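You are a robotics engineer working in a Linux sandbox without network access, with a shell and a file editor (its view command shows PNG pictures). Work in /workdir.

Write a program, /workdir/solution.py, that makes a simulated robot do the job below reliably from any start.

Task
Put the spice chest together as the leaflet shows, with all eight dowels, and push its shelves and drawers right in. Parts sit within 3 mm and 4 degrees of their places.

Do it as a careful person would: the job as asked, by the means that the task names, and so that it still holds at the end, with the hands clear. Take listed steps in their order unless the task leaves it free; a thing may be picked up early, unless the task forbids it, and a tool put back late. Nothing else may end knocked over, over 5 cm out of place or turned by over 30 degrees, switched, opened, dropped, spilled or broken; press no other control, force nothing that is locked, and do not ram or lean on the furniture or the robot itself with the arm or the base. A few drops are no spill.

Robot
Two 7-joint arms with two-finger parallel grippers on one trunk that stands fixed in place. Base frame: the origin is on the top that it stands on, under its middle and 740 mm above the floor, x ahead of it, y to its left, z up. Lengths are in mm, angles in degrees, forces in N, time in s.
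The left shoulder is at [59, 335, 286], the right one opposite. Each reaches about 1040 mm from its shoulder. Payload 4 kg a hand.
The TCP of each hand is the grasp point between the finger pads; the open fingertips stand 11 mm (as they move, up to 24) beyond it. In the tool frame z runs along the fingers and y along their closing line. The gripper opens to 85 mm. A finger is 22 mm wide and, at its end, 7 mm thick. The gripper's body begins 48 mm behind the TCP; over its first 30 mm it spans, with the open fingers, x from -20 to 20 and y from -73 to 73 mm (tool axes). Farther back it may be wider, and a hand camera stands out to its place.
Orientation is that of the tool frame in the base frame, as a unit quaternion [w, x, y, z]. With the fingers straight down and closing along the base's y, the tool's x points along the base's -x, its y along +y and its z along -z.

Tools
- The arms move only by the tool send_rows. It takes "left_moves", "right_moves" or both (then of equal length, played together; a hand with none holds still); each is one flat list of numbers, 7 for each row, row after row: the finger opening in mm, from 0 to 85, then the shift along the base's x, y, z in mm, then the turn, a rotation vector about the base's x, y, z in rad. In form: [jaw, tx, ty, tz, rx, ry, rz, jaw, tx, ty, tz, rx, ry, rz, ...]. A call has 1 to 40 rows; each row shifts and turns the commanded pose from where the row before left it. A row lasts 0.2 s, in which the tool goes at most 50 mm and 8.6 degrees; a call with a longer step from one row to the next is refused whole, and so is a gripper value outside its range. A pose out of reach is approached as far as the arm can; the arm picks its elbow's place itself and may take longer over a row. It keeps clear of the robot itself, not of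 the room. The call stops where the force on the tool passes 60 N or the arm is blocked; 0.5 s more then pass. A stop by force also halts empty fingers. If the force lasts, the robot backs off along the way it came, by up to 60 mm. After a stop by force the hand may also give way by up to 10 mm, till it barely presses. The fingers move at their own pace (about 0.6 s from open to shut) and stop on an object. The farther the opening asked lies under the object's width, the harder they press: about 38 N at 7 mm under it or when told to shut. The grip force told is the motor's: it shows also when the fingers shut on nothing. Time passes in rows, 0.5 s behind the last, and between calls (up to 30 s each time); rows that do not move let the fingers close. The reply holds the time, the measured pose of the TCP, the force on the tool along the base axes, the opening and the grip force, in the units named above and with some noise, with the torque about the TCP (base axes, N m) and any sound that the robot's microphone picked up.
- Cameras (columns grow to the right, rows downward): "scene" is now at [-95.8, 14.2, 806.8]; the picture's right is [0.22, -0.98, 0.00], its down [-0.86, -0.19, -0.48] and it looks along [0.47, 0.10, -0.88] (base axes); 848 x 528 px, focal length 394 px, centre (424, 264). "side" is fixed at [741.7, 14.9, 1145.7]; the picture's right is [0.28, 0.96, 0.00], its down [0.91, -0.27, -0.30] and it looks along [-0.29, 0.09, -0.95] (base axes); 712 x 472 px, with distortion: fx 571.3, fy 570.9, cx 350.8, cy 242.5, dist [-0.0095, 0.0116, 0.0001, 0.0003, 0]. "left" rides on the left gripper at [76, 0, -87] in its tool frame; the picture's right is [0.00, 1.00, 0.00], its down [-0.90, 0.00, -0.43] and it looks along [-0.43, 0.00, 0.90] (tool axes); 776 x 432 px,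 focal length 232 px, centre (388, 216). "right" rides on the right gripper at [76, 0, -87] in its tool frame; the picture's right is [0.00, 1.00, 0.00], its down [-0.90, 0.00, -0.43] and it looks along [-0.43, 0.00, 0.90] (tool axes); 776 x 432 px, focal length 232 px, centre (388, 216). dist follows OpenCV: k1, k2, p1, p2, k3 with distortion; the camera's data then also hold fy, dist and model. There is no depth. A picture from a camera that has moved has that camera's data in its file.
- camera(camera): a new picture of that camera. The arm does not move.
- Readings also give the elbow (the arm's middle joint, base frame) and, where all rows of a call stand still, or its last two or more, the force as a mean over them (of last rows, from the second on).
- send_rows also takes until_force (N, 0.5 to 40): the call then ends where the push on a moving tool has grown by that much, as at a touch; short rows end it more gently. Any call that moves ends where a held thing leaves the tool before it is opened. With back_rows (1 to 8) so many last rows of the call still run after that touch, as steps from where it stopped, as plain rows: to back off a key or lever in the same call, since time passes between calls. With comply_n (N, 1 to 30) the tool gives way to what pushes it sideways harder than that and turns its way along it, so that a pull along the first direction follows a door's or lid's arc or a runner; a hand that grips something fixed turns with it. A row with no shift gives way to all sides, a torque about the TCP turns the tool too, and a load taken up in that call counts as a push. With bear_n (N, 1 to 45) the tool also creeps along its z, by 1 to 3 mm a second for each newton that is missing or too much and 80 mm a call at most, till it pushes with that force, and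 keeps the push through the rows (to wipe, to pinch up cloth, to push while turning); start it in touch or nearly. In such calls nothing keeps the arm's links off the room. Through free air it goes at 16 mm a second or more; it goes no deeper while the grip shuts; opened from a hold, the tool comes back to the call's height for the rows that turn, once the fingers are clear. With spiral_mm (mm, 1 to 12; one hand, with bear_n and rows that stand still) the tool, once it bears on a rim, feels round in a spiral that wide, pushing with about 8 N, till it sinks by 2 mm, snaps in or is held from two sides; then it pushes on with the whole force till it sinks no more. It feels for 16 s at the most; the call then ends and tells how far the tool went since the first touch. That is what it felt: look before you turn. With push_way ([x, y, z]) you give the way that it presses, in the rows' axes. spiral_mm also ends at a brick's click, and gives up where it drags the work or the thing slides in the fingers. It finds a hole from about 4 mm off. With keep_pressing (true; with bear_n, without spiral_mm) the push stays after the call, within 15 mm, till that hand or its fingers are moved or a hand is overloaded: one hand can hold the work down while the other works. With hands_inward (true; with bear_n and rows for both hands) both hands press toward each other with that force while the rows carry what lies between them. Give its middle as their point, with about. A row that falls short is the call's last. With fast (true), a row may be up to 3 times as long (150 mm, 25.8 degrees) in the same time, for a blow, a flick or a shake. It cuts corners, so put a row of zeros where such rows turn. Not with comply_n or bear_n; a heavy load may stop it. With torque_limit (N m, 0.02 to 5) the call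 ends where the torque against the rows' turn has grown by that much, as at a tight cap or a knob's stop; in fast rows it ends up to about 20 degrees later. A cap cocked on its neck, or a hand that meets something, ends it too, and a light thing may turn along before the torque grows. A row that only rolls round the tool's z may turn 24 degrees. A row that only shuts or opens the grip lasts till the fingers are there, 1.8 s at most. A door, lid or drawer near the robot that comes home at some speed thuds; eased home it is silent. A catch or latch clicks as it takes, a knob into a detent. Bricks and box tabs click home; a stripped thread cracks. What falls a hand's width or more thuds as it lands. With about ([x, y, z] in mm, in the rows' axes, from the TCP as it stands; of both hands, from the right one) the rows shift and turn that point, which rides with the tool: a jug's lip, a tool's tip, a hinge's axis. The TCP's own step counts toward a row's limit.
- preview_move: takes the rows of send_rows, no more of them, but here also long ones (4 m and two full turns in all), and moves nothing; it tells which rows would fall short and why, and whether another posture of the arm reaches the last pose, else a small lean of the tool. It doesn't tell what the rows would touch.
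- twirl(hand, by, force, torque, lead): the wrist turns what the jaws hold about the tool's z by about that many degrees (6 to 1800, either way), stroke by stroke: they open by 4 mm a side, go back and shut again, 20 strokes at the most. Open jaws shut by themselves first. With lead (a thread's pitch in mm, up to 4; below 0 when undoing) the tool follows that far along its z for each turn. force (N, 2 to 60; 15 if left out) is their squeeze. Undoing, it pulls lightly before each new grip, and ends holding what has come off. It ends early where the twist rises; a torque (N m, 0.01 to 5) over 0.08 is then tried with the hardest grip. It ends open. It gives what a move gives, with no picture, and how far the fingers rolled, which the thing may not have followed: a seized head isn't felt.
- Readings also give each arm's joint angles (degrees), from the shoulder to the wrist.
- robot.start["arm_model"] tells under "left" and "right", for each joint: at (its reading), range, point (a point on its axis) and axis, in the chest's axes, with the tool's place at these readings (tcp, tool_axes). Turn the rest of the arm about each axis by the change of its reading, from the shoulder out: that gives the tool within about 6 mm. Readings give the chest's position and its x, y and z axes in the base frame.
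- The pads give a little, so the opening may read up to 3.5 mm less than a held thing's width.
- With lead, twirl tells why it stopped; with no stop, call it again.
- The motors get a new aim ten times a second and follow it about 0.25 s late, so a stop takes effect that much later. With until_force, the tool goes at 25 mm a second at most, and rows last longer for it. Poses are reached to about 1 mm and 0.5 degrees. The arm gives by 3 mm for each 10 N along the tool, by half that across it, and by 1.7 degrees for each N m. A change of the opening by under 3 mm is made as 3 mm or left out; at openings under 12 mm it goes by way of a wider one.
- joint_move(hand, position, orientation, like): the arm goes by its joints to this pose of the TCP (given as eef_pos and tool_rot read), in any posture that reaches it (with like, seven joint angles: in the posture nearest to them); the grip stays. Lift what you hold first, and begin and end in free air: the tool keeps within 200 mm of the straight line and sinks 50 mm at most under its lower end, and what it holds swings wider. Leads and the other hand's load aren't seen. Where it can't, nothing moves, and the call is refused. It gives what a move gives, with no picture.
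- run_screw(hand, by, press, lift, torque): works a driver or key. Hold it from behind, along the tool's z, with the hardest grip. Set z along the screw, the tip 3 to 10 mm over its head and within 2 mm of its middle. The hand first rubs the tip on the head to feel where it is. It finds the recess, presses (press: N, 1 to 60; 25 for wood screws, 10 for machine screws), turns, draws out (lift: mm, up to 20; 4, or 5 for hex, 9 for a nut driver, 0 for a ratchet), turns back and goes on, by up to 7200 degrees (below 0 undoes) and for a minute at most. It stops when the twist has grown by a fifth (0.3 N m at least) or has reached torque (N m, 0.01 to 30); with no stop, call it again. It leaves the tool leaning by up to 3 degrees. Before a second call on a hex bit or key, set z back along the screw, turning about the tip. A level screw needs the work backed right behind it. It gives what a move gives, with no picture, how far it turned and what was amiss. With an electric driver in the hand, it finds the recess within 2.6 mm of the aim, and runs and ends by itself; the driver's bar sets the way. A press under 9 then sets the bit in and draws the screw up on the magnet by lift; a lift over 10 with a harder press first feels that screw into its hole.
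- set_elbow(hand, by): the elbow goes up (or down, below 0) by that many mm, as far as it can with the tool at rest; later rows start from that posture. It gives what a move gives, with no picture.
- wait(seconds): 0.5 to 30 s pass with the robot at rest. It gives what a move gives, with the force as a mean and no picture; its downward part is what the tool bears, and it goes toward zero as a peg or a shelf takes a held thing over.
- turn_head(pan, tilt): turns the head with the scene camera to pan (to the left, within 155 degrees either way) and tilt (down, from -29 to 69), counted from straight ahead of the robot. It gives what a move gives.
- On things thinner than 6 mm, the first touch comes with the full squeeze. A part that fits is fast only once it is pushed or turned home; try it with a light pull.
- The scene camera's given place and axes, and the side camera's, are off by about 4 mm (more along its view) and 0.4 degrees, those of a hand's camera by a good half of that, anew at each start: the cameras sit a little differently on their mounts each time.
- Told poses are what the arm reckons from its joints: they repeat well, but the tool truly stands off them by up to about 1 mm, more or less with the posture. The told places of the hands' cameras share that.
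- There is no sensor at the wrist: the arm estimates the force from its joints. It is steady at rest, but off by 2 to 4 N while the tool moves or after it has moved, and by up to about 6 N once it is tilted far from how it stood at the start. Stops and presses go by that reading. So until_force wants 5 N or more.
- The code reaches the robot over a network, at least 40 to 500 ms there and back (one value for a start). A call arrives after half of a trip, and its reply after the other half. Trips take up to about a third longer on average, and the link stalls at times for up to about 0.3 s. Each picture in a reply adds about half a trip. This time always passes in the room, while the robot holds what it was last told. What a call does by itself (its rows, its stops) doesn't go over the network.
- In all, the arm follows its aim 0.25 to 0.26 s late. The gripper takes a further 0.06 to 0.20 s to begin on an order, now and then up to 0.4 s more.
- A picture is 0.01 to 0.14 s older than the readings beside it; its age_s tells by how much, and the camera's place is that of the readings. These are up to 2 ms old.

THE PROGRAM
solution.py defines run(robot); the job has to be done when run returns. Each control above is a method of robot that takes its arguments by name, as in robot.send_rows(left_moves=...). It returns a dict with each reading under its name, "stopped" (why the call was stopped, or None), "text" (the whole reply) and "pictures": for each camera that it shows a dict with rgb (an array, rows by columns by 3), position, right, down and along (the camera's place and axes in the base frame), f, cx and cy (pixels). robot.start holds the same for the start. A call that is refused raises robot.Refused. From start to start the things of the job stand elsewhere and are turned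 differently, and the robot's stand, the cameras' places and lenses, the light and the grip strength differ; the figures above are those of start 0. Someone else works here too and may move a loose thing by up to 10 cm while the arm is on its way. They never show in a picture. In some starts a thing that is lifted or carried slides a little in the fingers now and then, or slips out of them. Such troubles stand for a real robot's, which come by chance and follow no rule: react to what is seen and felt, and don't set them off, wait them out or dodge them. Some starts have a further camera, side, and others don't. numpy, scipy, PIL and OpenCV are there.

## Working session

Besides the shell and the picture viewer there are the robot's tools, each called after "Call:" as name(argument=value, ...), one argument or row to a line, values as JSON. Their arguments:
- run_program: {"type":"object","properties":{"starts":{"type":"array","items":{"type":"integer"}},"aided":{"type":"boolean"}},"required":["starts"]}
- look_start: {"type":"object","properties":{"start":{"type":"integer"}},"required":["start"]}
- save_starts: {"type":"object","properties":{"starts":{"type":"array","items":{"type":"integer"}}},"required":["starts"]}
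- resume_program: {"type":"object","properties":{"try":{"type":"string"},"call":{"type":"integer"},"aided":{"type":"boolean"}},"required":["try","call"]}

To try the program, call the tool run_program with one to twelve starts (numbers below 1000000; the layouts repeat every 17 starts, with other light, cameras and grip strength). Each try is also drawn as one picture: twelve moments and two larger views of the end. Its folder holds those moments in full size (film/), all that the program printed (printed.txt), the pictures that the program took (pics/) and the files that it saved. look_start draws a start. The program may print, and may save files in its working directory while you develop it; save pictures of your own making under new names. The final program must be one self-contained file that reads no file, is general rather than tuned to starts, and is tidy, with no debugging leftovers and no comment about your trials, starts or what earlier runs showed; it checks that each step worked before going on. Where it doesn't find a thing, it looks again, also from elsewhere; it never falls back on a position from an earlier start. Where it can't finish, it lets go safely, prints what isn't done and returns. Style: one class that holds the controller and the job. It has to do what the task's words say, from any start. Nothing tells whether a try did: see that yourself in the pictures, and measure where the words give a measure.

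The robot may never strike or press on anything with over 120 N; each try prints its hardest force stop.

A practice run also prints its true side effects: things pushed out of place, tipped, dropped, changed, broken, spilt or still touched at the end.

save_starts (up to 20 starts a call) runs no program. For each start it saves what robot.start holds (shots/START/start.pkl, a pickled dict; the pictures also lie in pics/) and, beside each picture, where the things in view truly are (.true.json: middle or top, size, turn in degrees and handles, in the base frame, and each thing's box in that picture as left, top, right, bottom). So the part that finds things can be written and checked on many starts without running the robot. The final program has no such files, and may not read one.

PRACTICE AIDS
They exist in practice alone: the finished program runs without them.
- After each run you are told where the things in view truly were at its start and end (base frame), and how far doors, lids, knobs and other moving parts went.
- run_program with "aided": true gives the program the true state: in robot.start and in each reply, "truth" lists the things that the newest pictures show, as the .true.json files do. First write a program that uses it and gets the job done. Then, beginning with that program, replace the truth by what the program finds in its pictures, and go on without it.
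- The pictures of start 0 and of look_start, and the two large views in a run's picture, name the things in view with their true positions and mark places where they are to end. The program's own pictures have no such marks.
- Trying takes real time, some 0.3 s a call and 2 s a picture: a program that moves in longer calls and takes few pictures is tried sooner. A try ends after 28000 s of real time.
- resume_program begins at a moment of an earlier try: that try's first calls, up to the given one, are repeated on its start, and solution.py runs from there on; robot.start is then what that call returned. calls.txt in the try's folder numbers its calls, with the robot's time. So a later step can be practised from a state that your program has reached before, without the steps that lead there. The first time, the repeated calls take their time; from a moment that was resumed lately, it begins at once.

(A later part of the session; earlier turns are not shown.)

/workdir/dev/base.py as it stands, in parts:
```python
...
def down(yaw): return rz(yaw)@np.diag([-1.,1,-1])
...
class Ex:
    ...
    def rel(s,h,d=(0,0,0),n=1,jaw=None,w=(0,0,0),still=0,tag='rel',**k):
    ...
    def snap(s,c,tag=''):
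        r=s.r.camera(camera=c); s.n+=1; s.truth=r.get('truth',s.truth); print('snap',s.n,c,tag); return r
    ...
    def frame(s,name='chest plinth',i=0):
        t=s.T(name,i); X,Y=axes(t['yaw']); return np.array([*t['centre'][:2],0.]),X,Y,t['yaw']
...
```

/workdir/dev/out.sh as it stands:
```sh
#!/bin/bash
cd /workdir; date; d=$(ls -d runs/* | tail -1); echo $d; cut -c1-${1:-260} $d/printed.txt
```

Call:
run_program(
  starts=[1],
  aided=true,
)

```text
start 1: the program crashed; ended at 183 s after 128 calls; force stops 0; side effects: chest side right is still touched; picture: runs/006_start1/film.png
truly, at the start (base frame, mm): chest plinth middle [413.0, 121.0, 13.0], turned 66.0 degrees; chest side middle [265.0, -74.0, 82.0], turned 40.0 degrees; chest side middle [320.0, -27.0, 82.0], turned -140.0 degrees; chest back middle [131.0, -182.0, 82.0], turned 44.0 degrees; chest shelf middle [214.0, -268.0, 62.0], turned 44.0 degrees; chest shelf middle [174.0, -226.0, 62.0], turned 44.0 degrees; fluted dowel middle [423.0, -183.0, 26.0], turned 53.0 degrees; fluted dowel middle [445.0, -154.0, 26.0], turned 53.0 degrees; fluted dowel middle [467.0, -125.0, 26.0], turned 53.0 degrees; fluted dowel middle [488.0, -96.0, 26.0], turned 53.0 degrees; fluted dowel middle [388.0, -156.0, 26.0], turned 53.0 degrees; fluted dowel middle [410.0, -127.0, 26.0], turned 53.0 degrees; fluted dowel middle [431.0, -99.0, 26.0], turned 53.0 degrees; fluted dowel middle [453.0, -70.0, 26.0], turned 53.0 degrees; chest top middle [684.0, 416.0, 27.0], turned 61.0 degrees; spice drawer middle [786.0, 210.0, 21.0], turned -57.0 degrees
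truly, at the end (base frame, mm): chest plinth middle [412.0, 118.0, 13.0], turned 66.0 degrees; chest side middle [252.0, -45.0, 82.0], turned 22.0 degrees; chest side middle [328.0, -11.0, 159.0], turned -156.0 degrees; chest back middle [131.0, -182.0, 82.0], turned 44.0 degrees; chest shelf middle [214.0, -268.0, 62.0], turned 44.0 degrees; chest shelf middle [174.0, -226.0, 62.0], turned 44.0 degrees; fluted dowel middle [416.0, 42.0, 36.0], turned 78.0 degrees; fluted dowel middle [473.0, 168.0, 28.0], turned 64.0 degrees; fluted dowel middle [416.0, 194.0, 31.0], turned 60.0 degrees; fluted dowel middle [359.0, 67.0, 36.0], turned 64.0 degrees; fluted dowel middle [387.0, -156.0, 26.0], turned 53.0 degrees; fluted dowel middle [409.0, -128.0, 26.0], turned 53.0 degrees; fluted dowel middle [431.0, -99.0, 26.0], turned 53.0 degrees; fluted dowel middle [453.0, -70.0, 26.0], turned 53.0 degrees; chest top middle [684.0, 416.0, 27.0], turned 61.0 degrees; spice drawer middle [786.0, 210.0, 21.0], turned -57.0 degrees
8 [359.7, 67.3, 77.2] [ 0.  -0.3  0. ] F [-3.3, -7.4, 39.5] T [-0.29, 0.02, 0.26] op 0.0  
snap 4 right 
{'name': 'fluted dowel', 'centre': [359.0, 67.0, 36.0], 'size': [8.0, 8.0, 35.0], 'yaw': 64.0, 'tilt': 6, 'foot_top_z': [19.0, 54.0]}
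    [('plinth', [412, 118, 13], 66, 0, [0.0, 26.0])]
SHORT 32.9 r 173.3 [332.3, -4.3, 242.7] [  0.2  -0.1 -18.2] F [1.8, 2.0, 0.8] T [-0.3, 0.28, 0.16] op 40.1  ['right hand out of reach, approached as far as the arm can: row 6 (row 6: joint 6, 7 at its end (1 is at the sh']
[13.4, 74.8, -120.0, 94.2, 70.6, 117.5, 175.3]
fine 3 [-0.2 -0.4  0.3] [5.9, 76.8, -108.0, 107.9, 71.8, 102.2, 173.8]
grip side r 178.7 [323.0, -30.9, 152.6] [ 0.3 -0.   0. ] F [-0.7, 0.8, 1.3] T [-0.01, -0.15, 0.25] op 16.0  
lifted r 180.9 [322.5, -30.9, 231.1] [ 0.3 -0.   0. ] F [1.0, 0.8, -2.5] T [-0.2, 0.15, 0.07] op 16.0  
snap 5 right held side
    [('t side', [252, -45, 82], 22, 0, [8.0, 156.0]), ('t side', [321, -26, 160], -159, 180, [86.0, 234.0])]
SHORT 230.2 r 182.3 [328.7, -18.9, 230.1] [  0.3  -0.3 -41.9] F [0.9, -0.7, 0.4] T [-0.02, 0.02, 0.14] op 16.0  ['right hand out of reach, approached as far as the arm can: row 1 (row 1: joint 6, 7 at its end (1 is at the sh']
[11.9, 76.5, -121.0, 98.3, 70.5, 117.5, 175.5]
SHORT 229.6 r 183.1 [329.2, -15.0, 228.9] [0. 0. 0.] F [1.2, -0.2, 0.5] T [-0.05, 0.12, 0.22] op 16.0  ['right hand out of reach, approached as far as the arm can: row 1 (row 1: joint 6, 7 at its end (1 is at the sh']
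[12.3, 76.6, -120.6, 97.8, 70.9, 117.3, 175.7]
Traceback (most recent call last):
  File "solution.py", line 88, in run
    e.to(h,H+Z*e.cmd[h][0][2],down(yaw+90)); e.to(h,H+Z*192,fine=True); e.snap(h,'over');e.show('chest side')
                                             ~~~~^^^^^^^^^^^^^^^^^^^^^
  File "solution.py", line 45, in to
    s.rel(h,d*.8,1,w=w*.8,tag='')
    ~~~~~^^^^^^^^^^^^^^^^^^^^^^^^
  File "solution.py", line 26, in rel
    s.got(s.r.send_rows(**{h+'_moves':rows[i:i+280]},**k))
          ~~~~~~~~~~~~~^^^^^^^^^^^^^^^^^^^^^^^^^^^^^^^^^^
Refused: row 1 steps farther than a row can; nothing moved
```

```bash
/workdir/dev/out.sh 240 | grep -v -e '^left' -e '^chest' -e '^head' -e '^up ' -e '^open'
```

```text
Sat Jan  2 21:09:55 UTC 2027
runs/006_start1
clock: 5.5
right_eef_pos: [478.2, -258.6, 254.6]
right_tool_rot: [0.001, 0.0, 1.0, 0.0]
right_wrist_force: [0.2, -0.9, 0.1]
right_ft_torque: [0.13, 0.09, 0.12]
right_opening: 85.1
right_finger_force: 0.0
right_joint angles: [0.7, 19.1, -11.9, 93.8, 4.2, 67.5, 166.4]
right_elbow: [196.8, -333.9, 683.8]
fine 3 [ 0.   0.7 -0.3] [-16.6, 52.6, -61.7, 114.5, 60.5, 53.7, 154.8]
grip r 14.8 [423.0, -182.3, 53.6] [-0.3  0.   0.1] F [0.0, 1.3, 0.0] T [-0.16, -0.09, 0.1] op 8.0  
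fine 0 [ 0.1  0.1 -0.2] [13.8, 60.9, -64.3, 88.4, 57.8, 68.6, 156.8]
touch r 21.4 [416.3, 43.0, 67.7] [-0.3 -0.   0.1] F [-0.6, 1.1, 1.2] T [-0.07, -0.14, 0.23] op 8.0 stopped in row 6 (right hand): the force on the tool changed by as much as was asked; the  
spiral r 38.6 [416.0, 43.4, 62.8] [ 0.6 -0.5 -1.2] F [3.3, 4.0, 7.9] T [0.2, -0.1, 0.21] op 8.0  ['the right tool went since the first touch: [-0.2, 0.2, -5.3]']
    [('plinth', [413, 119, 13], 66, 0, [0.0, 26.0])]
{'name': 'fluted dowel', 'centre': [416.0, 42.0, 37.0], 'size': [8.0, 8.0, 35.0], 'yaw': 78.0, 'tilt': 5, 'foot_top_z': [19.0, 55.0]}
fine 3 [ 0.4 -0.4 -0.7] [14.2, 59.6, -62.9, 88.3, 56.1, 67.9, 157.6]
press r 50.0 [418.0, 44.2, 76.8] [ 0.1 -0.6 -0.1] F [-4.8, -5.5, 41.3] T [-0.52, 0.08, 0.15] op 0.0  
snap 1 right 
{'name': 'fluted dowel', 'centre': [416.0, 43.0, 36.0], 'size': [8.0, 8.0, 35.0], 'yaw': 77.0, 'tilt': 8, 'foot_top_z': [18.0, 54.0]}
    [('plinth', [413, 119, 13], 66, 0, [0.0, 26.0])]
fine 3 [-0.1  0.6  0.5] [-13.6, 56.8, -64.6, 108.5, 62.0, 59.2, 153.5]
grip r 62.8 [445.0, -154.6, 54.6] [-0.2 -0.1 -0.2] F [2.0, 1.6, 1.3] T [-0.21, 0.36, 0.05] op 8.0  
fine 3 [-0.3 -0.4  0. ] [30.8, 70.8, -62.3, 53.2, 58.0, 81.1, 169.5]
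touch r 73.2 [473.6, 168.4, 68.3] [-0.1 -0.2  0.2] F [0.9, 0.7, 1.1] T [0.01, 0.12, 0.21] op 8.0 stopped in row 6 (right hand): the force on the tool changed by as much as was asked; the  
spiral r 79.6 [473.5, 168.9, 50.1] [-0. -0.  0.] F [1.5, -1.1, 2.1] T [-0.07, 0.42, 0.2] op 8.0 stopped in row 10 (right hand): it sank and bears again, or is held from two sides; the co ['the right tool went since the first touch: [-0.1, 0
    [('plinth', [412, 119, 13], 65, 0, [0.0, 26.0])]
{'name': 'fluted dowel', 'centre': [473.0, 168.0, 27.0], 'size': [8.0, 8.0, 35.0], 'yaw': 64.0, 'tilt': 1, 'foot_top_z': [10.0, 45.0]}
fine 3 [-0.8  0.8  0.3] [31.3, 69.9, -60.5, 52.7, 55.9, 80.8, 170.1]
press r 90.5 [474.6, 170.7, 68.3] [ 0.2 -0.4  0. ] F [-7.9, -8.5, 41.0] T [-0.63, 0.26, 0.25] op 0.0  
snap 2 right 
{'name': 'fluted dowel', 'centre': [473.0, 168.0, 28.0], 'size': [8.0, 8.0, 35.0], 'yaw': 64.0, 'tilt': 1, 'foot_top_z': [10.0, 45.0]}
    [('plinth', [412, 119, 13], 65, 0, [0.0, 26.0])]
fine 3 [ 0.4  0.4 -0.1] [-8.5, 57.0, -61.0, 102.1, 58.5, 59.3, 157.1]
grip r 102.3 [466.3, -124.7, 53.8] [-0.1  0.1 -0. ] F [1.4, 0.7, 2.1] T [-0.23, 0.11, 0.03] op 8.0  
fine 3 [ 0.1 -0.2 -0.2] [35.1, 68.8, -59.8, 57.4, 55.4, 78.6, 162.8]
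touch r 114.6 [417.2, 194.2, 68.1] [-0.2  0.1  0. ] F [0.0, 0.0, 2.2] T [-0.06, 0.04, 0.16] op 8.0 stopped in row 6 (right hand): the force on the tool changed by as much as was asked; the  
bear r 118.2 [417.9, 196.3, 50.0] [ 0.3 -0.2  0. ] F [-2.1, -2.8, 27.3] T [-0.29, 0.09, 0.23] op 8.0  
    [('plinth', [412, 119, 13], 65, 0, [0.0, 26.0])]
{'name': 'fluted dowel', 'centre': [417.0, 195.0, 31.0], 'size': [8.0, 8.0, 35.0], 'yaw': 61.0, 'tilt': 3, 'foot_top_z': [14.0, 49.0]}
fine 3 [-0.2 -0.5  0.4] [35.1, 67.9, -59.0, 57.7, 54.2, 78.2, 163.2]
press r 130.1 [418.5, 195.9, 71.4] [ 0.1  0.1 -0.1] F [-6.1, -7.9, 40.2] T [-0.7, 0.03, 0.17] op 0.0  
snap 3 right 
{'name': 'fluted dowel', 'centre': [417.0, 194.0, 31.0], 'size': [8.0, 8.0, 35.0], 'yaw': 60.0, 'tilt': 3, 'foot_top_z': [13.0, 48.0]}
    [('plinth', [412, 119, 13], 66, 0, [0.0, 26.0])]
fine 1 [ 0.2 -0.3  0. ] [-4.1, 58.1, -58.9, 95.7, 56.6, 60.7, 159.3]
grip r 142.4 [488.1, -97.3, 54.0] [-0.1 -0.1 -0. ] F [-0.1, 0.2, 2.1] T [-0.16, -0.13, 0.05] op 8.0  
fine 3 [ 0.6 -0.2  0.5] [20.5, 56.7, -59.9, 92.8, 53.9, 63.6, 150.8]
touch r 153.7 [359.1, 65.5, 72.3] [-0.4  0.2  0.2] F [0.6, 1.3, 1.9] T [-0.21, 0.2, 0.2] op 8.0 stopped in row 4 (right hand): the force on the tool changed by as much as was asked; the  
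bear r 157.3 [359.9, 68.6, 50.3] [ 0.4 -0.2  0.2] F [-0.8, -1.9, 28.4] T [-0.32, 0.36, 0.2] op 8.0  
    [('plinth', [412, 119, 13], 66, 0, [0.0, 26.0])]
{'name': 'fluted dowel', 'centre': [359.0, 67.0, 37.0], 'size': [8.0, 8.0, 35.0], 'yaw': 64.0, 'tilt': 4, 'foot_top_z': [19.0, 55.0]}
fine 3 [ 1.  -0.2  0.8] [20.4, 56.2, -59.9, 92.2, 52.8, 64.1, 151.6]
press r 168.8 [359.7, 67.3, 77.2] [ 0.  -0.3  0. ] F [-3.3, -7.4, 39.5] T [-0.29, 0.02, 0.26] op 0.0  
snap 4 right 
{'name': 'fluted dowel', 'centre': [359.0, 67.0, 36.0], 'size': [8.0, 8.0, 35.0], 'yaw': 64.0, 'tilt': 6, 'foot_top_z': [19.0, 54.0]}
    [('plinth', [412, 118, 13], 66, 0, [0.0, 26.0])]
SHORT 32.9 r 173.3 [332.3, -4.3, 242.7] [  0.2  -0.1 -18.2] F [1.8, 2.0, 0.8] T [-0.3, 0.28, 0.16] op 40.1  ['right hand out of reach, approached as far as the arm can: row 6 (row 6: joint 6, 7 at its end (1 is at the sh']
[13.4, 74.8, -120.0, 94.2, 70.6, 117.5, 175.3]
fine 3 [-0.2 -0.4  0.3] [5.9, 76.8, -108.0, 107.9, 71.8, 102.2, 173.8]
grip side r 178.7 [323.0, -30.9, 152.6] [ 0.3 -0.   0. ] F [-0.7, 0.8, 1.3] T [-0.01, -0.15, 0.25] op 16.0  
lifted r 180.9 [322.5, -30.9, 231.1] [ 0.3 -0.   0. ] F [1.0, 0.8, -2.5] T [-0.2, 0.15, 0.07] op 16.0  
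snap 5 right held side
    [('t side', [252, -45, 82], 22, 0, [8.0, 156.0]), ('t side', [321, -26, 160], -159, 180, [86.0, 234.0])]
SHORT 230.2 r 182.3 [328.7, -18.9, 230.1] [  0.3  -0.3 -41.9] F [0.9, -0.7, 0.4] T [-0.02, 0.02, 0.14] op 16.0  ['right hand out of reach, approached as far as the arm can: row 1 (row 1: joint 6, 7 at its end (1 is at the sh']
[11.9, 76.5, -121.0, 98.3, 70.5, 117.5, 175.5]
SHORT 229.6 r 183.1 [329.2, -15.0, 228.9] [0. 0. 0.] F [1.2, -0.2, 0.5] T [-0.05, 0.12, 0.22] op 16.0  ['right hand out of reach, approached as far as the arm can: row 1 (row 1: joint 6, 7 at its end (1 is at the sh']
[12.3, 76.6, -120.6, 97.8, 70.9, 117.3, 175.7]
Traceback (most recent call last):
  File "solution.py", line 88, in run
    e.to(h,H+Z*e.cmd[h][0][2],down(yaw+90)); e.to(h,H+Z*192,fine=True); e.snap(h,'over');e.show('chest side')
                                             ~~~~^^^^^^^^^^^^^^^^^^^^^
  File "solution.py", line 45, in to
    s.rel(h,d*.8,1,w=w*.8,tag='')
    ~~~~~^^^^^^^^^^^^^^^^^^^^^^^^
  File "solution.py", line 26, in rel
    s.got(s.r.send_rows(**{h+'_moves':rows[i:i+280]},**k))
          ~~~~~~~~~~~~~^^^^^^^^^^^^^^^^^^^^^^^^^^^^^^^^^^
Refused: row 1 steps farther than a row can; nothing moved
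```

```bash
cd /workdir; cat > /tmp/body.py <<'E'
def run(robot):
    e=Ex(robot); log=[]
    def rec(h,tag):
        r=e.last; log.append(dict(tag=tag,h=h,t=r['clock'],cmd=list(e.cmd[h][0]),R=e.cmd[h][1].tolist(),p=r[h+'_eef_pos'],q=r[h+'_tool_rot'],j=r[h+'_joint angles'],F=r[h+'_wrist_force'],T=r[h+'_ft_torque'],el=r[h+'_elbow'],stop=r['stopped']))
    def to(h,p,R,n=1,**k):
        p0,R0=e.cmd[h]; w=Rot.from_matrix(R@R0.T).as_rotvec()
        for i in range(1,n+1):
            e.to(h,p0+(np.array(p)-p0)*i/n,Rot.from_rotvec(w*i/n).as_matrix()@R0,**k); rec(h,'move')
    rec('left','start');rec('right','start')
    e.to('right',[450,-380,330],down(0))
    h='left'
    # calibration views of the plinth
    C,X,Y,yaw=e.frame()
    for yw,z in ((60,200),(60,110),(150,110),(150,200),(240,200),(240,110),(240,200),(300,200)):
        to(h,C+Z*z+[20,20,0],down(yw),2 if z==200 else 1); e.snap(h,(yw,z))
    to(h,[560,60,200],down(160),3,jaw=0)
    to(h,[560,60,60],down(160),2)
    for i in range(2): e.rel(h,tag='');rec(h,'still')
    for ax in range(3):
        for sg in (1,1,1,1,1,-1,-1,-1,-1,-1):
            d=np.zeros(3); d[ax]=.3*sg; e.rel(h,d,tag=''); rec(h,'small')
    for P,yw in (([560,60,0],160),([640,40,0],220),([230,160,0],180)):
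        P=np.array(P,float)
        to(h,e.cmd[h][0]*[1,1,0]+Z*220,e.cmd[h][1]); to(h,P+Z*220,down(yw),2); to(h,P+Z*28,down(yw))
        e.rel(h,still=2,tag='');rec(h,'free')
        for d in ([0,0,-8],[0,0,-4],[0,0,-4],[0,0,-4],[2,0,0],[-4,0,0],[2,2,0],[0,-4,0],[0,2,8],[0,0,12]):
            e.rel(h,np.array(d,float),2,still=2,tag=''); rec(h,'press')
    to(h,[230,160,300],down(180))
    json.dump(log,open('log.json','w'))
E
cat dev/base.py /tmp/body.py > solution.py
```

```text
(no output)
```

Call:
run_program(
  starts=[1],
)

```text
start 1: the program crashed; ended at 2 s after 1 calls; force stops 0; side effects: none; picture: runs/007_start1/film.png
truly, at the start (base frame, mm): chest plinth middle [413.0, 121.0, 13.0], turned 66.0 degrees; chest side middle [265.0, -74.0, 82.0], turned 40.0 degrees; chest side middle [320.0, -27.0, 82.0], turned -140.0 degrees; chest back middle [131.0, -182.0, 82.0], turned 44.0 degrees; chest shelf middle [214.0, -268.0, 62.0], turned 44.0 degrees; chest shelf middle [174.0, -226.0, 62.0], turned 44.0 degrees; fluted dowel middle [423.0, -183.0, 26.0], turned 53.0 degrees; fluted dowel middle [445.0, -154.0, 26.0], turned 53.0 degrees; fluted dowel middle [467.0, -125.0, 26.0], turned 53.0 degrees; fluted dowel middle [488.0, -96.0, 26.0], turned 53.0 degrees; fluted dowel middle [388.0, -156.0, 26.0], turned 53.0 degrees; fluted dowel middle [410.0, -127.0, 26.0], turned 53.0 degrees; fluted dowel middle [431.0, -99.0, 26.0], turned 53.0 degrees; fluted dowel middle [453.0, -70.0, 26.0], turned 53.0 degrees; chest top middle [684.0, 416.0, 27.0], turned 61.0 degrees; spice drawer middle [786.0, 210.0, 21.0], turned -57.0 degrees
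truly, at the end (base frame, mm): chest plinth middle [413.0, 121.0, 13.0], turned 66.0 degrees; chest side middle [265.0, -74.0, 82.0], turned 40.0 degrees; chest side middle [320.0, -27.0, 82.0], turned -140.0 degrees; chest back middle [131.0, -182.0, 82.0], turned 44.0 degrees; chest shelf middle [214.0, -268.0, 62.0], turned 44.0 degrees; chest shelf middle [174.0, -226.0, 62.0], turned 44.0 degrees; fluted dowel middle [423.0, -183.0, 26.0], turned 53.0 degrees; fluted dowel middle [445.0, -154.0, 26.0], turned 53.0 degrees; fluted dowel middle [467.0, -125.0, 26.0], turned 53.0 degrees; fluted dowel middle [488.0, -96.0, 26.0], turned 53.0 degrees; fluted dowel middle [388.0, -156.0, 26.0], turned 53.0 degrees; fluted dowel middle [410.0, -127.0, 26.0], turned 53.0 degrees; fluted dowel middle [431.0, -99.0, 26.0], turned 53.0 degrees; fluted dowel middle [453.0, -70.0, 26.0], turned 53.0 degrees; chest top middle [684.0, 416.0, 27.0], turned 61.0 degrees; spice drawer middle [786.0, 210.0, 21.0], turned -57.0 degrees
Traceback (most recent call last):
  File "solution.py", line 74, in run
    C,X,Y,yaw=e.frame()
              ~~~~~~~^^
  File "solution.py", line 58, in frame
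    t=s.T(name,i); X,Y=axes(t['yaw']); return np.array([*t['centre'][:2],0.]),X,Y,t['yaw']
  File "solution.py", line 54, in T
    def T(s,name,i=0): return [t for t in s.truth if t['name']==name][i]
                                          ^^^^^^^
TypeError: 'NoneType' object is not iterable
```

```bash
/workdir/dev/out.sh 240 | tail -5
```

```text
    t=s.T(name,i); X,Y=axes(t['yaw']); return np.array([*t['centre'][:2],0.]),X,Y,t['yaw']
  File "solution.py", line 54, in T
    def T(s,name,i=0): return [t for t in s.truth if t['name']==name][i]
                                          ^^^^^^^
TypeError: 'NoneType' object is not iterable
```

Call:
run_program(
  starts=[1],
  aided=true,
)

```text
start 1: the program ran to its end; ended at 120 s after 105 calls; force stops 1, the hardest at 60 N; side effects: none; picture: runs/008_start1/film.png
truly, at the start (base frame, mm): chest plinth middle [413.0, 121.0, 13.0], turned 66.0 degrees; chest side middle [265.0, -74.0, 82.0], turned 40.0 degrees; chest side middle [320.0, -27.0, 82.0], turned -140.0 degrees; chest back middle [131.0, -182.0, 82.0], turned 44.0 degrees; chest shelf middle [214.0, -268.0, 62.0], turned 44.0 degrees; chest shelf middle [174.0, -226.0, 62.0], turned 44.0 degrees; fluted dowel middle [423.0, -183.0, 26.0], turned 53.0 degrees; fluted dowel middle [445.0, -154.0, 26.0], turned 53.0 degrees; fluted dowel middle [467.0, -125.0, 26.0], turned 53.0 degrees; fluted dowel middle [488.0, -96.0, 26.0], turned 53.0 degrees; fluted dowel middle [388.0, -156.0, 26.0], turned 53.0 degrees; fluted dowel middle [410.0, -127.0, 26.0], turned 53.0 degrees; fluted dowel middle [431.0, -99.0, 26.0], turned 53.0 degrees; fluted dowel middle [453.0, -70.0, 26.0], turned 53.0 degrees; chest top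 middle [684.0, 416.0, 27.0], turned 61.0 degrees; spice drawer middle [786.0, 210.0, 21.0], turned -57.0 degrees
truly, at the end (base frame, mm): chest plinth middle [413.0, 121.0, 13.0], turned 66.0 degrees; chest side middle [265.0, -74.0, 82.0], turned 40.0 degrees; chest side middle [320.0, -27.0, 82.0], turned -140.0 degrees; chest back middle [131.0, -182.0, 82.0], turned 44.0 degrees; chest shelf middle [214.0, -268.0, 62.0], turned 44.0 degrees; chest shelf middle [174.0, -226.0, 62.0], turned 44.0 degrees; fluted dowel middle [423.0, -183.0, 26.0], turned 53.0 degrees; fluted dowel middle [445.0, -154.0, 26.0], turned 53.0 degrees; fluted dowel middle [467.0, -125.0, 26.0], turned 53.0 degrees; fluted dowel middle [488.0, -96.0, 26.0], turned 53.0 degrees; fluted dowel middle [388.0, -156.0, 26.0], turned 53.0 degrees; fluted dowel middle [410.0, -127.0, 26.0], turned 53.0 degrees; fluted dowel middle [431.0, -99.0, 26.0], turned 53.0 degrees; fluted dowel middle [453.0, -70.0, 26.0], turned 53.0 degrees; chest top middle [684.0, 416.0, 27.0], turned 61.0 degrees; spice drawer middle [786.0, 210.0, 21.0], turned -57.0 degrees
snap 1 left (60, 200)
snap 2 left (60, 110)
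snap 3 left (150, 110)
snap 4 left (150, 200)
snap 5 left (240, 200)
snap 6 left (240, 110)
snap 7 left (240, 200)
snap 8 left (300, 200)
SHORT 37.6 l 80.0 [641.3, 40.3, 65.6] [-0.1  0.3  0.1] F [0.6, -1.1, 2.6] T [0.23, 0.09, -0.13] op 0.0 stopped in row 5 (left hand): the force on the tool passed its limit at 60 N (the readings ['stops so far: 1, the hardest at 60 N']
[32.5, 59.7, 15.8, 54.5, -14.9, 67.7, -58.6]
```

```bash
/workdir/dev/out.sh 240 | tail -5; cd /workdir/dev; cat > kin.py <<'E'
import numpy as np
from scipy.spatial.transform import Rotation as Rot
class Arm:
    def __init__(s,m,chest):
        s.at=np.array(m['at']); s.pt=np.array(m['point'])+chest; s.ax=np.array(m['axis']); s.ax/=np.linalg.norm(s.ax,axis=1)[:,None]
        s.tcp=np.array(m['tcp'])+chest; s.R=Rot.from_matrix(np.array(m['tool_axes']).T).as_matrix(); s.rng=np.array(m['range'])
    def fk(s,q):
        R=np.eye(3);t=np.zeros(3);pts=[];axs=[]
        for i in range(7):
            pts.append(R@s.pt[i]+t);axs.append(R@s.ax[i])
            r=Rot.from_rotvec(s.ax[i]*np.radians(q[i]-s.at[i])).as_matrix()
            t=t+R@(s.pt[i]-r@s.pt[i]);R=R@r
        p=R@s.tcp+t;pts=np.array(pts);axs=np.array(axs)
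        return p,R@s.R,pts,np.vstack([np.cross(axs,p-pts).T,axs.T])
E
python3 - <<'E'
from lib import *; from kin import *
np.set_printoptions(precision=2,suppress=True,linewidth=200)
st=pickle.load(open('../shots/1/start.pkl','rb'))
A=Arm(st['arm_model']['left'],np.array(st['chest position']))
L=json.load(open(sorted(glob.glob('../runs/*/log.json'))[-1]))
for l in L:
    if l['h']!='left':continue
    p,R,pts,J=A.fk(l['j']); q=l['q']; Rm=Rot.from_quat([*q[1:],q[0]]).as_matrix()
    print(l['tag'],l['t'],np.array(l['cmd']),'err',np.array(l['p'])-l['cmd'],np.degrees(Rot.from_matrix(Rm@np.array(l['R']).T).as_rotvec()).round(1),'F',l['F'],*((l['j'],(p-l['p']).round(1)) if l['tag'] in('move','free') else (l['T'],) if l['tag']=='press' else ()))
E
```

```text
snap 6 left (240, 110)
snap 7 left (240, 200)
snap 8 left (300, 200)
SHORT 37.6 l 80.0 [641.3, 40.3, 65.6] [-0.1  0.3  0.1] F [0.6, -1.1, 2.6] T [0.23, 0.09, -0.13] op 0.0 stopped in row 5 (left hand): the force on the tool passed its limit at 60 N (the readings ['stops so far: 1, the hardest at 60 N']
[32.5, 59.7, 15.8, 54.5, -14.9, 67.7, -58.6]
start 0.0 [433.7 153.3 293.7] err [0. 0. 0.] [0. 0. 0.] F [0.0, 0.0, 0.0]
move 3.0 [433.35 147.15 246.85] err [-0.65 -0.05 -0.55] [0.2 0.3 0. ] F [-0.8, -1.1, 0.9] [3.6, 21.1, -30.9, 95.5, 11.6, 66.9, 112.6] [ 0.  -0.2  0.3]
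move 4.5 [433. 141. 200.] err [-0.6  0.5 -0.5] [ 0.3 -0.2 -0.2] F [1.0, -1.1, 1.1] [9.9, 23.2, -23.3, 100.7, 10.9, 58.2, 82.7] [0.5 0.4 0.3]
move 5.7 [433. 141. 110.] err [-0.3  0.  -0.2] [ 0.2 -0.3 -0.3] F [0.1, -1.3, 1.5] [12.4, 31.4, -20.6, 107.9, 15.8, 43.5, 78.4] [-0.5  0.3 -0.2]
move 8.8 [433. 141. 110.] err [0.2 0.1 0.3] [-0.1 -0.1  0.1] F [0.1, -1.2, 1.4] [28.8, 29.3, 3.2, 108.5, -2.4, 42.1, 5.6] [0.5 0.7 0.1]
move 10.0 [433. 141. 155.] err [-0.2  0.   0.1] [ 0.1 -0.  -0. ] F [0.4, 0.4, 0.2] [30.5, 24.9, 5.2, 105.3, -2.8, 49.9, 6.0] [ 0.1 -0.   0.1]
move 10.8 [433. 141. 200.] err [-0.6  0.4 -0.1] [-0.  -0.1 -0. ] F [0.2, -0.4, -1.5] [30.6, 21.1, 5.3, 101.4, -2.2, 57.6, 5.5] [-0.   0.2  0.3]
move 12.7 [433. 141. 200.] err [-0.3  0.7 -0.4] [-0.2  0.1  0.1] F [0.1, 0.3, 0.8] [37.3, 21.3, 14.7, 101.6, -6.5, 57.8, -35.2] [ 0.6 -0.3  0.6]
move 14.6 [433. 141. 200.] err [-0.8  0.5 -0.1] [ 0.2 -0.1  0. ] F [-0.1, -1.0, 1.9] [44.7, 21.9, 24.5, 102.0, -10.3, 58.3, -76.4] [ 0.1  0.3 -0. ]
move 15.7 [433. 141. 110.] err [0.6 0.4 0.2] [ 0.2 -0.1  0. ] F [0.6, -0.2, 1.2] [41.8, 30.2, 21.3, 108.8, -15.1, 43.7, -72.2] [ 0.1 -0.1  0.6]
move 16.7 [433. 141. 155.] err [-0.4 -0.1  0.9] [ 0.  -0.3  0. ] F [-0.2, -0.4, -0.9] [43.5, 25.5, 23.1, 106.0, -12.5, 50.8, -74.5] [-0.5 -0.1  0.3]
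move 17.5 [433. 141. 200.] err [0.  1.  0.5] [ 0.  -0.3  0. ] F [0.7, -1.5, 0.0] [44.4, 21.8, 24.1, 102.0, -10.1, 58.2, -76.5] [-0.3 -0.2 -0.2]
move 19.1 [433. 141. 200.] err [ 0.  -0.2  0.5] [ 0.  -0.2  0.3] F [-0.2, -0.5, 1.0] [50.6, 22.8, 32.8, 102.1, -14.1, 59.0, -102.9] [ 0.  -0.1  0.3]
move 20.5 [433. 141. 200.] err [-0.6 -0.2  0.3] [ 0.1 -0.2 -0.3] F [-0.8, -1.9, 1.7] [55.6, 23.9, 39.9, 102.4, -17.3, 59.7, -129.2] [ 0.1 -0.3  0.4]
move 22.4 [475.33 114.   200.  ] err [0.57 0.5  0.7 ] [ 0.   0.  -0.2] F [-2.9, -1.1, 1.7] [44.9, 28.4, 26.6, 92.0, -13.8, 62.9, -87.8] [ 0.1 -0.3 -0.1]
move 24.3 [517.67  87.   200.  ] err [0.63 0.5  0.3 ] [ 0.   0.  -0.1] F [0.2, -0.5, 1.0] [36.2, 33.5, 14.2, 81.0, -8.5, 66.5, -47.5] [0.3 0.  0.2]
move 26.1 [560.  60. 200.] err [0.7 0.1 0.1] [ 0.   0.1 -0. ] F [-1.0, -1.4, 1.0] [29.4, 40.0, 2.4, 68.2, -1.7, 71.9, -7.1] [ 0.1 -0.3  0.4]
move 27.1 [560.  60. 130.] err [0.9 0.5 0.8] [0.  0.1 0.2] F [-1.0, -0.5, 2.5] [30.1, 43.9, 3.6, 74.3, -2.9, 62.0, -6.3] [-0.6 -0.6  0.2]
move 28.1 [560.  60.  60.] err [ 0.7 -0.2  0.5] [0.  0.1 0.2] F [0.4, -0.3, 1.0] [29.9, 49.2, 3.2, 78.0, -3.1, 52.9, -6.2] [0.3 0.1 0.7]
still 28.9 [560.  60.  60.] err [0.3 0.  0.5] [0.  0.1 0.2] F [-0.2, -0.6, 0.7]
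still 29.8 [560.  60.  60.] err [0.3 0.  0.6] [0.  0.1 0.2] F [-0.2, -0.8, 0.7]
small 30.5 [560.3  60.   60. ] err [ 1.  -0.1  0.5] [0.  0.1 0.2] F [-1.2, -1.5, -0.5]
small 31.4 [560.6  60.   60. ] err [ 0.5 -0.1  0.3] [0.  0.1 0.2] F [-1.2, -1.3, -0.4]
small 32.1 [560.9  60.   60. ] err [ 0.3 -0.1  0.4] [0.  0.1 0.2] F [-1.2, -1.3, -0.3]
small 33.0 [561.2  60.   60. ] err [ 0.  -0.1  0.4] [0.  0.1 0.2] F [-1.2, -1.4, -0.4]
small 33.8 [561.5  60.   60. ] err [0.6 0.1 0.4] [0.  0.1 0.2] F [-1.9, -1.0, 0.4]
small 34.6 [561.2  60.   60. ] err [0.8 0.  0.3] [0.  0.1 0.2] F [-1.8, -1.1, 0.6]
small 35.4 [560.9  60.   60. ] err [0.3 0.  0.3] [0.  0.1 0.2] F [-0.2, -1.0, 0.4]
small 36.2 [560.6  60.   60. ] err [1.  0.1 0.2] [0.  0.1 0.2] F [0.2, -1.0, -0.3]
small 37.0 [560.3  60.   60. ] err [0.7 0.1 0.2] [0.  0.  0.2] F [0.2, -1.8, 0.3]
small 37.8 [560.  60.  60.] err [ 1.   0.3 -0.1] [0.  0.1 0.2] F [0.0, -1.7, 0.1]
small 38.6 [560.   60.3  60. ] err [1. 0. 0.] [0.  0.1 0.2] F [0.0, -1.9, 0.2]
small 39.4 [560.   60.6  60. ] err [ 1.  -0.3  0. ] [0.  0.1 0.2] F [0.1, -1.7, 0.2]
small 40.2 [560.   60.9  60. ] err [ 0.9  0.5 -0.1] [0.  0.1 0.2] F [-0.1, -2.1, 0.8]
small 41.0 [560.   61.2  60. ] err [0.9 0.  0. ] [0.  0.1 0.2] F [-0.1, -2.1, 0.8]
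small 41.8 [560.   61.5  60. ] err [ 0.9 -0.2 -0.1] [0.  0.1 0.2] F [0.0, -2.0, 0.9]
small 42.6 [560.   61.2  60. ] err [ 0.9  0.1 -0.1] [0.  0.1 0.2] F [-0.1, -2.0, 0.9]
small 43.4 [560.   60.9  60. ] err [ 0.9  0.4 -0.1] [0.  0.1 0.2] F [-0.1, -2.0, 0.9]
small 44.2 [560.   60.6  60. ] err [ 0.9  0.7 -0.1] [0.  0.1 0.2] F [-0.1, -2.0, 0.9]
small 45.0 [560.   60.3  60. ] err [ 1.2 -0.2  0. ] [0.  0.1 0.2] F [-0.3, -1.6, 0.3]
small 45.8 [560.  60.  60.] err [ 1.1  0.2 -0.2] [0.  0.1 0.2] F [-0.3, -1.7, 0.3]
small 46.6 [560.   60.   60.3] err [ 1.1  0.2 -0.4] [0.  0.1 0.2] F [-0.2, -1.6, 0.2]
small 47.4 [560.   60.   60.6] err [1.2 0.3 0.3] [0.  0.1 0.2] F [0.3, -0.2, -0.6]
small 48.2 [560.   60.   60.9] err [ 1.2  0.3 -0.1] [0.  0.1 0.2] F [0.3, -0.2, -0.5]
small 49.0 [560.   60.   61.2] err [ 1.1  0.3 -0.4] [0.  0.1 0.2] F [0.3, -0.2, -0.6]
small 49.8 [560.   60.   61.5] err [1.  0.4 0.3] [0.  0.1 0.2] F [0.2, 0.4, 0.6]
small 50.6 [560.   60.   61.2] err [1.1 0.4 0.6] [0.  0.1 0.2] F [0.1, 0.5, 0.6]
small 51.4 [560.   60.   60.9] err [ 1.1  0.4 -0.1] [0.  0.1 0.2] F [0.5, -0.2, 0.6]
small 52.2 [560.   60.   60.6] err [1.2 0.3 0.4] [0.  0.1 0.2] F [0.4, -0.3, 0.6]
small 53.0 [560.   60.   60.3] err [1.1 0.3 0.7] [0.  0.1 0.2] F [0.6, -0.4, 0.7]
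small 53.9 [560.  60.  60.] err [ 1.1  0.3 -0.2] [0.  0.1 0.2] F [0.4, -0.3, 0.1]
move 55.3 [560.  60. 220.] err [0.3 0.8 0. ] [0.  0.  0.2] F [0.5, 0.6, 0.0] [29.8, 39.0, 3.3, 66.4, -2.2, 74.7, -6.9] [-0.1  0.  -0.1]
move 56.1 [560.  60. 220.] err [0.4 0.8 0.4] [0.  0.1 0.2] F [0.7, -0.4, 0.3] [29.8, 39.0, 3.3, 66.3, -2.2, 74.9, -6.9] [-0.6  0.2 -0. ]
move 56.9 [560.  60. 220.] err [0.3 0.8 0.1] [0.  0.1 0.2] F [0.6, -0.4, 0.4] [29.8, 39.0, 3.3, 66.3, -2.2, 74.9, -6.9] [-0.5  0.2  0.3]
move 58.6 [560.  60.  28.] err [0.6 0.1 0.2] [0.  0.1 0.2] F [0.8, -0.8, 1.2] [29.4, 52.1, 2.4, 79.0, -2.5, 49.1, -6.5] [ 0.1  1.  -0.1]
free 59.8 [560.  60.  28.] err [0.5 0.5 0.2] [0.  0.1 0.2] F [0.6, -0.8, 1.2] [29.4, 52.0, 2.4, 79.1, -2.5, 49.0, -6.5] [0.3 0.6 0.5]
press 61.2 [560.  60.  20.] err [1.2 0.  4. ] [ 0.1 -0.2  0.3] F [-3.3, -0.4, 9.0] [0.24, -0.27, -0.03]
press 62.6 [560.  60.  16.] err [ 1.3 -0.2  7.9] [ 0.1 -0.4  0.3] F [-5.4, 1.1, 15.9] [0.31, -0.24, -0.02]
press 64.0 [560.  60.  12.] err [ 1.3 -0.2 11.9] [ 0.2 -0.4  0.3] F [-8.0, 2.5, 22.9] [0.38, -0.17, -0.02]
press 65.4 [560.  60.   8.] err [ 1.3 -0.3 15.9] [ 0.3 -0.3  0.3] F [-10.4, 3.8, 29.8] [0.45, -0.08, -0.04]
press 66.8 [562.  60.   8.] err [-0.6 -0.3 15.9] [ 0.3 -0.3  0.3] F [-13.8, 3.4, 30.9] [0.47, -0.17, 0.02]
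press 68.2 [558.  60.   8.] err [ 3.4 -0.3 15.9] [ 0.2 -0.4  0.3] F [-6.8, 2.9, 28.4] [0.45, -0.01, -0.06]
press 69.7 [560.  62.   8.] err [ 1.4 -2.3 15.9] [ 0.2 -0.4  0.2] F [-10.0, 1.3, 29.4] [0.47, -0.08, -0.02]
press 71.0 [560.  58.   8.] err [ 1.5  1.7 15.8] [ 0.3 -0.3  0.3] F [-10.4, 5.1, 30.1] [0.43, -0.06, -0.07]
press 72.5 [560.  60.  16.] err [ 1.5 -0.3  7.9] [ 0.2 -0.2  0.3] F [-5.1, 1.1, 16.1] [0.36, -0.15, -0.07]
press 73.9 [560.  60.  28.] err [0.8 0.7 0.3] [0.  0.1 0.2] F [-0.6, -1.0, -0.4] [0.22, -0.11, -0.09]
move 75.5 [560.  60. 220.] err [-0.1  0.4  0.5] [0.  0.  0.2] F [-0.8, -1.6, 1.2] [29.4, 38.9, 2.4, 66.3, -1.6, 74.8, -7.4] [ 0.  -0.   0.9]
move 76.9 [600.  50. 220.] err [ 0.9  0.2 -0.3] [-0.   0.2 -0.1] F [0.1, -1.0, 0.1] [31.0, 45.4, 9.1, 54.4, -6.7, 80.8, -33.4] [-0.3 -0.3 -0.4]
move 78.3 [640.  40. 220.] err [ 0.1 -0.1  0. ] [-0.2  0.2  0.2] F [0.3, -0.3, 0.1] [31.0, 52.8, 15.0, 39.7, -12.0, 88.6, -61.8] [0.1 0.3 0. ]
move 80.0 [641.3  40.3  65.6] err [0. 0. 0.] [0. 0. 0.] F [0.6, -1.1, 2.6] [32.5, 59.7, 15.8, 54.5, -14.9, 67.7, -58.6] [-0.2 -0.2 -0.3]
free 81.2 [641.3  40.3  65.6] err [0.  0.1 0. ] [ 0.  -0.1  0. ] F [0.7, -1.1, 1.9] [32.5, 59.6, 15.8, 54.5, -14.9, 67.7, -58.6] [ 0.1 -0.5  0.8]
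press 82.6 [641.3  40.3  57.6] err [0.  0.1 7.9] [-0.   0.1  0. ] F [-4.2, 1.6, 13.1] [0.2, 0.25, -0.12]
press 84.1 [641.3  40.3  53.6] err [ 0.4  0.  11.9] [-0.1 -0.  -0.1] F [-5.6, 2.2, 18.6] [0.2, 0.31, -0.17]
press 85.5 [641.3  40.3  49.6] err [ 0.8 -0.1 15.7] [-0.3 -0.1 -0.1] F [-6.0, 3.2, 23.7] [0.18, 0.43, -0.15]
press 87.0 [641.3  40.3  45.6] err [ 1.4 -0.3 19.6] [-0.4 -0.  -0.1] F [-8.5, 4.5, 29.4] [0.18, 0.5, -0.17]
press 88.4 [643.3  40.3  45.6] err [ 0.7 -0.9 19.6] [-0.5 -0.  -0.3] F [-9.6, 2.9, 29.4] [0.2, 0.47, -0.18]
press 89.8 [639.3  40.3  45.6] err [ 4.4 -0.9 19.7] [-0.6 -0.8  0. ] F [-2.2, 1.8, 27.6] [0.12, 0.34, -0.16]
press 91.2 [641.3  42.3  45.6] err [ 2.6 -2.8 19.6] [-0.7 -0.5 -0.1] F [-5.3, 0.5, 28.2] [0.08, 0.37, -0.13]
press 92.6 [641.3  38.3  45.6] err [ 2.6  1.  19.7] [-0.3 -0.2  0. ] F [-5.9, 5.0, 29.1] [0.15, 0.42, -0.17]
press 94.0 [641.3  40.3  53.6] err [ 2.6 -1.  11.7] [-0.4 -0.5  0. ] F [-1.5, 0.6, 18.7] [0.13, 0.24, -0.12]
press 95.4 [641.3  40.3  65.6] err [ 0.1  0.  -0.2] [-0.1 -0.1  0. ] F [1.6, -2.4, 3.2] [0.39, 0.05, -0.1]
move 96.8 [641.3  40.3 220. ] err [-0.3  0.8 -0.4] [ 0.  -0.1  0. ] F [0.4, -1.7, 1.3] [31.3, 53.0, 16.4, 39.4, -13.1, 88.9, -61.1] [ 0.3 -0.2  0.6]
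move 98.5 [435.65 100.15 220.  ] err [-0.45  0.25  0.2 ] [ 0.  -0.2 -0.3] F [0.2, -0.3, 1.9] [39.8, 22.5, 11.9, 95.4, -5.1, 62.7, -46.3] [-0.7 -0.  -0.5]
move 100.1 [230. 160. 220.] err [-0.6  0.5 -1. ] [-0.3 -0.6 -0.2] F [0.0, -2.7, 1.5] [47.7, -3.2, 2.7, 127.6, 0.4, 55.0, -45.1] [ 0.2  0.2 -0. ]
move 101.7 [230. 160.  28.] err [-0.1  0.5 -0.5] [-0.1 -0.1 -0.1] F [0.4, -1.0, 0.9] [44.9, 30.0, 0.5, 144.8, -2.6, 5.0, -41.9] [0.3 0.3 0.2]
free 103.0 [230. 160.  28.] err [ 0.   0.4 -0.5] [-0.2 -0.2 -0.1] F [0.2, -1.2, 0.9] [45.0, 30.0, 0.4, 144.9, -2.6, 4.8, -41.9] [-0.5 -0.3  0.1]
press 104.4 [230. 160.  20.] err [0.1 0.4 3.8] [-0.2 -0.1 -0.1] F [0.4, 0.0, 15.1] [0.13, 0.2, 0.0]
press 105.8 [230. 160.  16.] err [0.1 0.4 7.8] [-0.3 -0.1 -0.1] F [-0.3, 0.9, 27.0] [0.12, 0.26, 0.01]
press 107.2 [230. 160.  12.] err [ 0.2  0.2 11.8] [ 0.1 -0.1 -0.1] F [-2.4, 1.9, 38.9] [0.08, 0.25, 0.07]
press 108.6 [230. 160.   8.] err [ 0.1  0.3 15.7] [ 0.1 -0.1 -0.1] F [-2.8, 2.6, 50.6] [0.1, 0.31, 0.07]
press 110.0 [232. 160.   8.] err [-1.8  0.3 15.7] [ 0.1 -0.  -0.1] F [-5.0, 2.1, 50.9] [0.07, 0.27, 0.09]
press 111.6 [228. 160.   8.] err [ 2.1  0.2 15.7] [ 0.2 -0.2 -0.1] F [2.5, 6.2, 50.5] [0.17, 0.32, -0.03]
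press 113.2 [230. 162.   8.] err [ 0.1 -1.7 15.7] [-0.1 -0.1 -0.1] F [-4.2, 0.2, 50.4] [0.05, 0.32, 0.09]
press 114.7 [230. 158.   8.] err [ 0.1  2.1 15.7] [ 0.3 -0.1 -0.1] F [-1.0, 7.2, 51.1] [0.16, 0.25, -0.01]
press 116.0 [230. 160.  16.] err [0.2 0.2 7.8] [ 0.2 -0.  -0.1] F [-1.8, 1.6, 30.0] [0.07, 0.23, 0.06]
press 117.5 [230. 160.  28.] err [ 0.6  0.4 -0.9] [ 0.2 -0.2 -0.1] F [-0.2, -0.8, 1.7] [0.21, -0.04, -0.07]
move 119.5 [230. 160. 300.] err [ 0.4  0.6 -0.3] [ 0.1 -0.3 -0.1] F [-1.2, -1.9, -0.8] [48.1, -8.4, 2.7, 115.5, 0.7, 72.7, -45.6] [ 0.1 -0.3  0.6]
```

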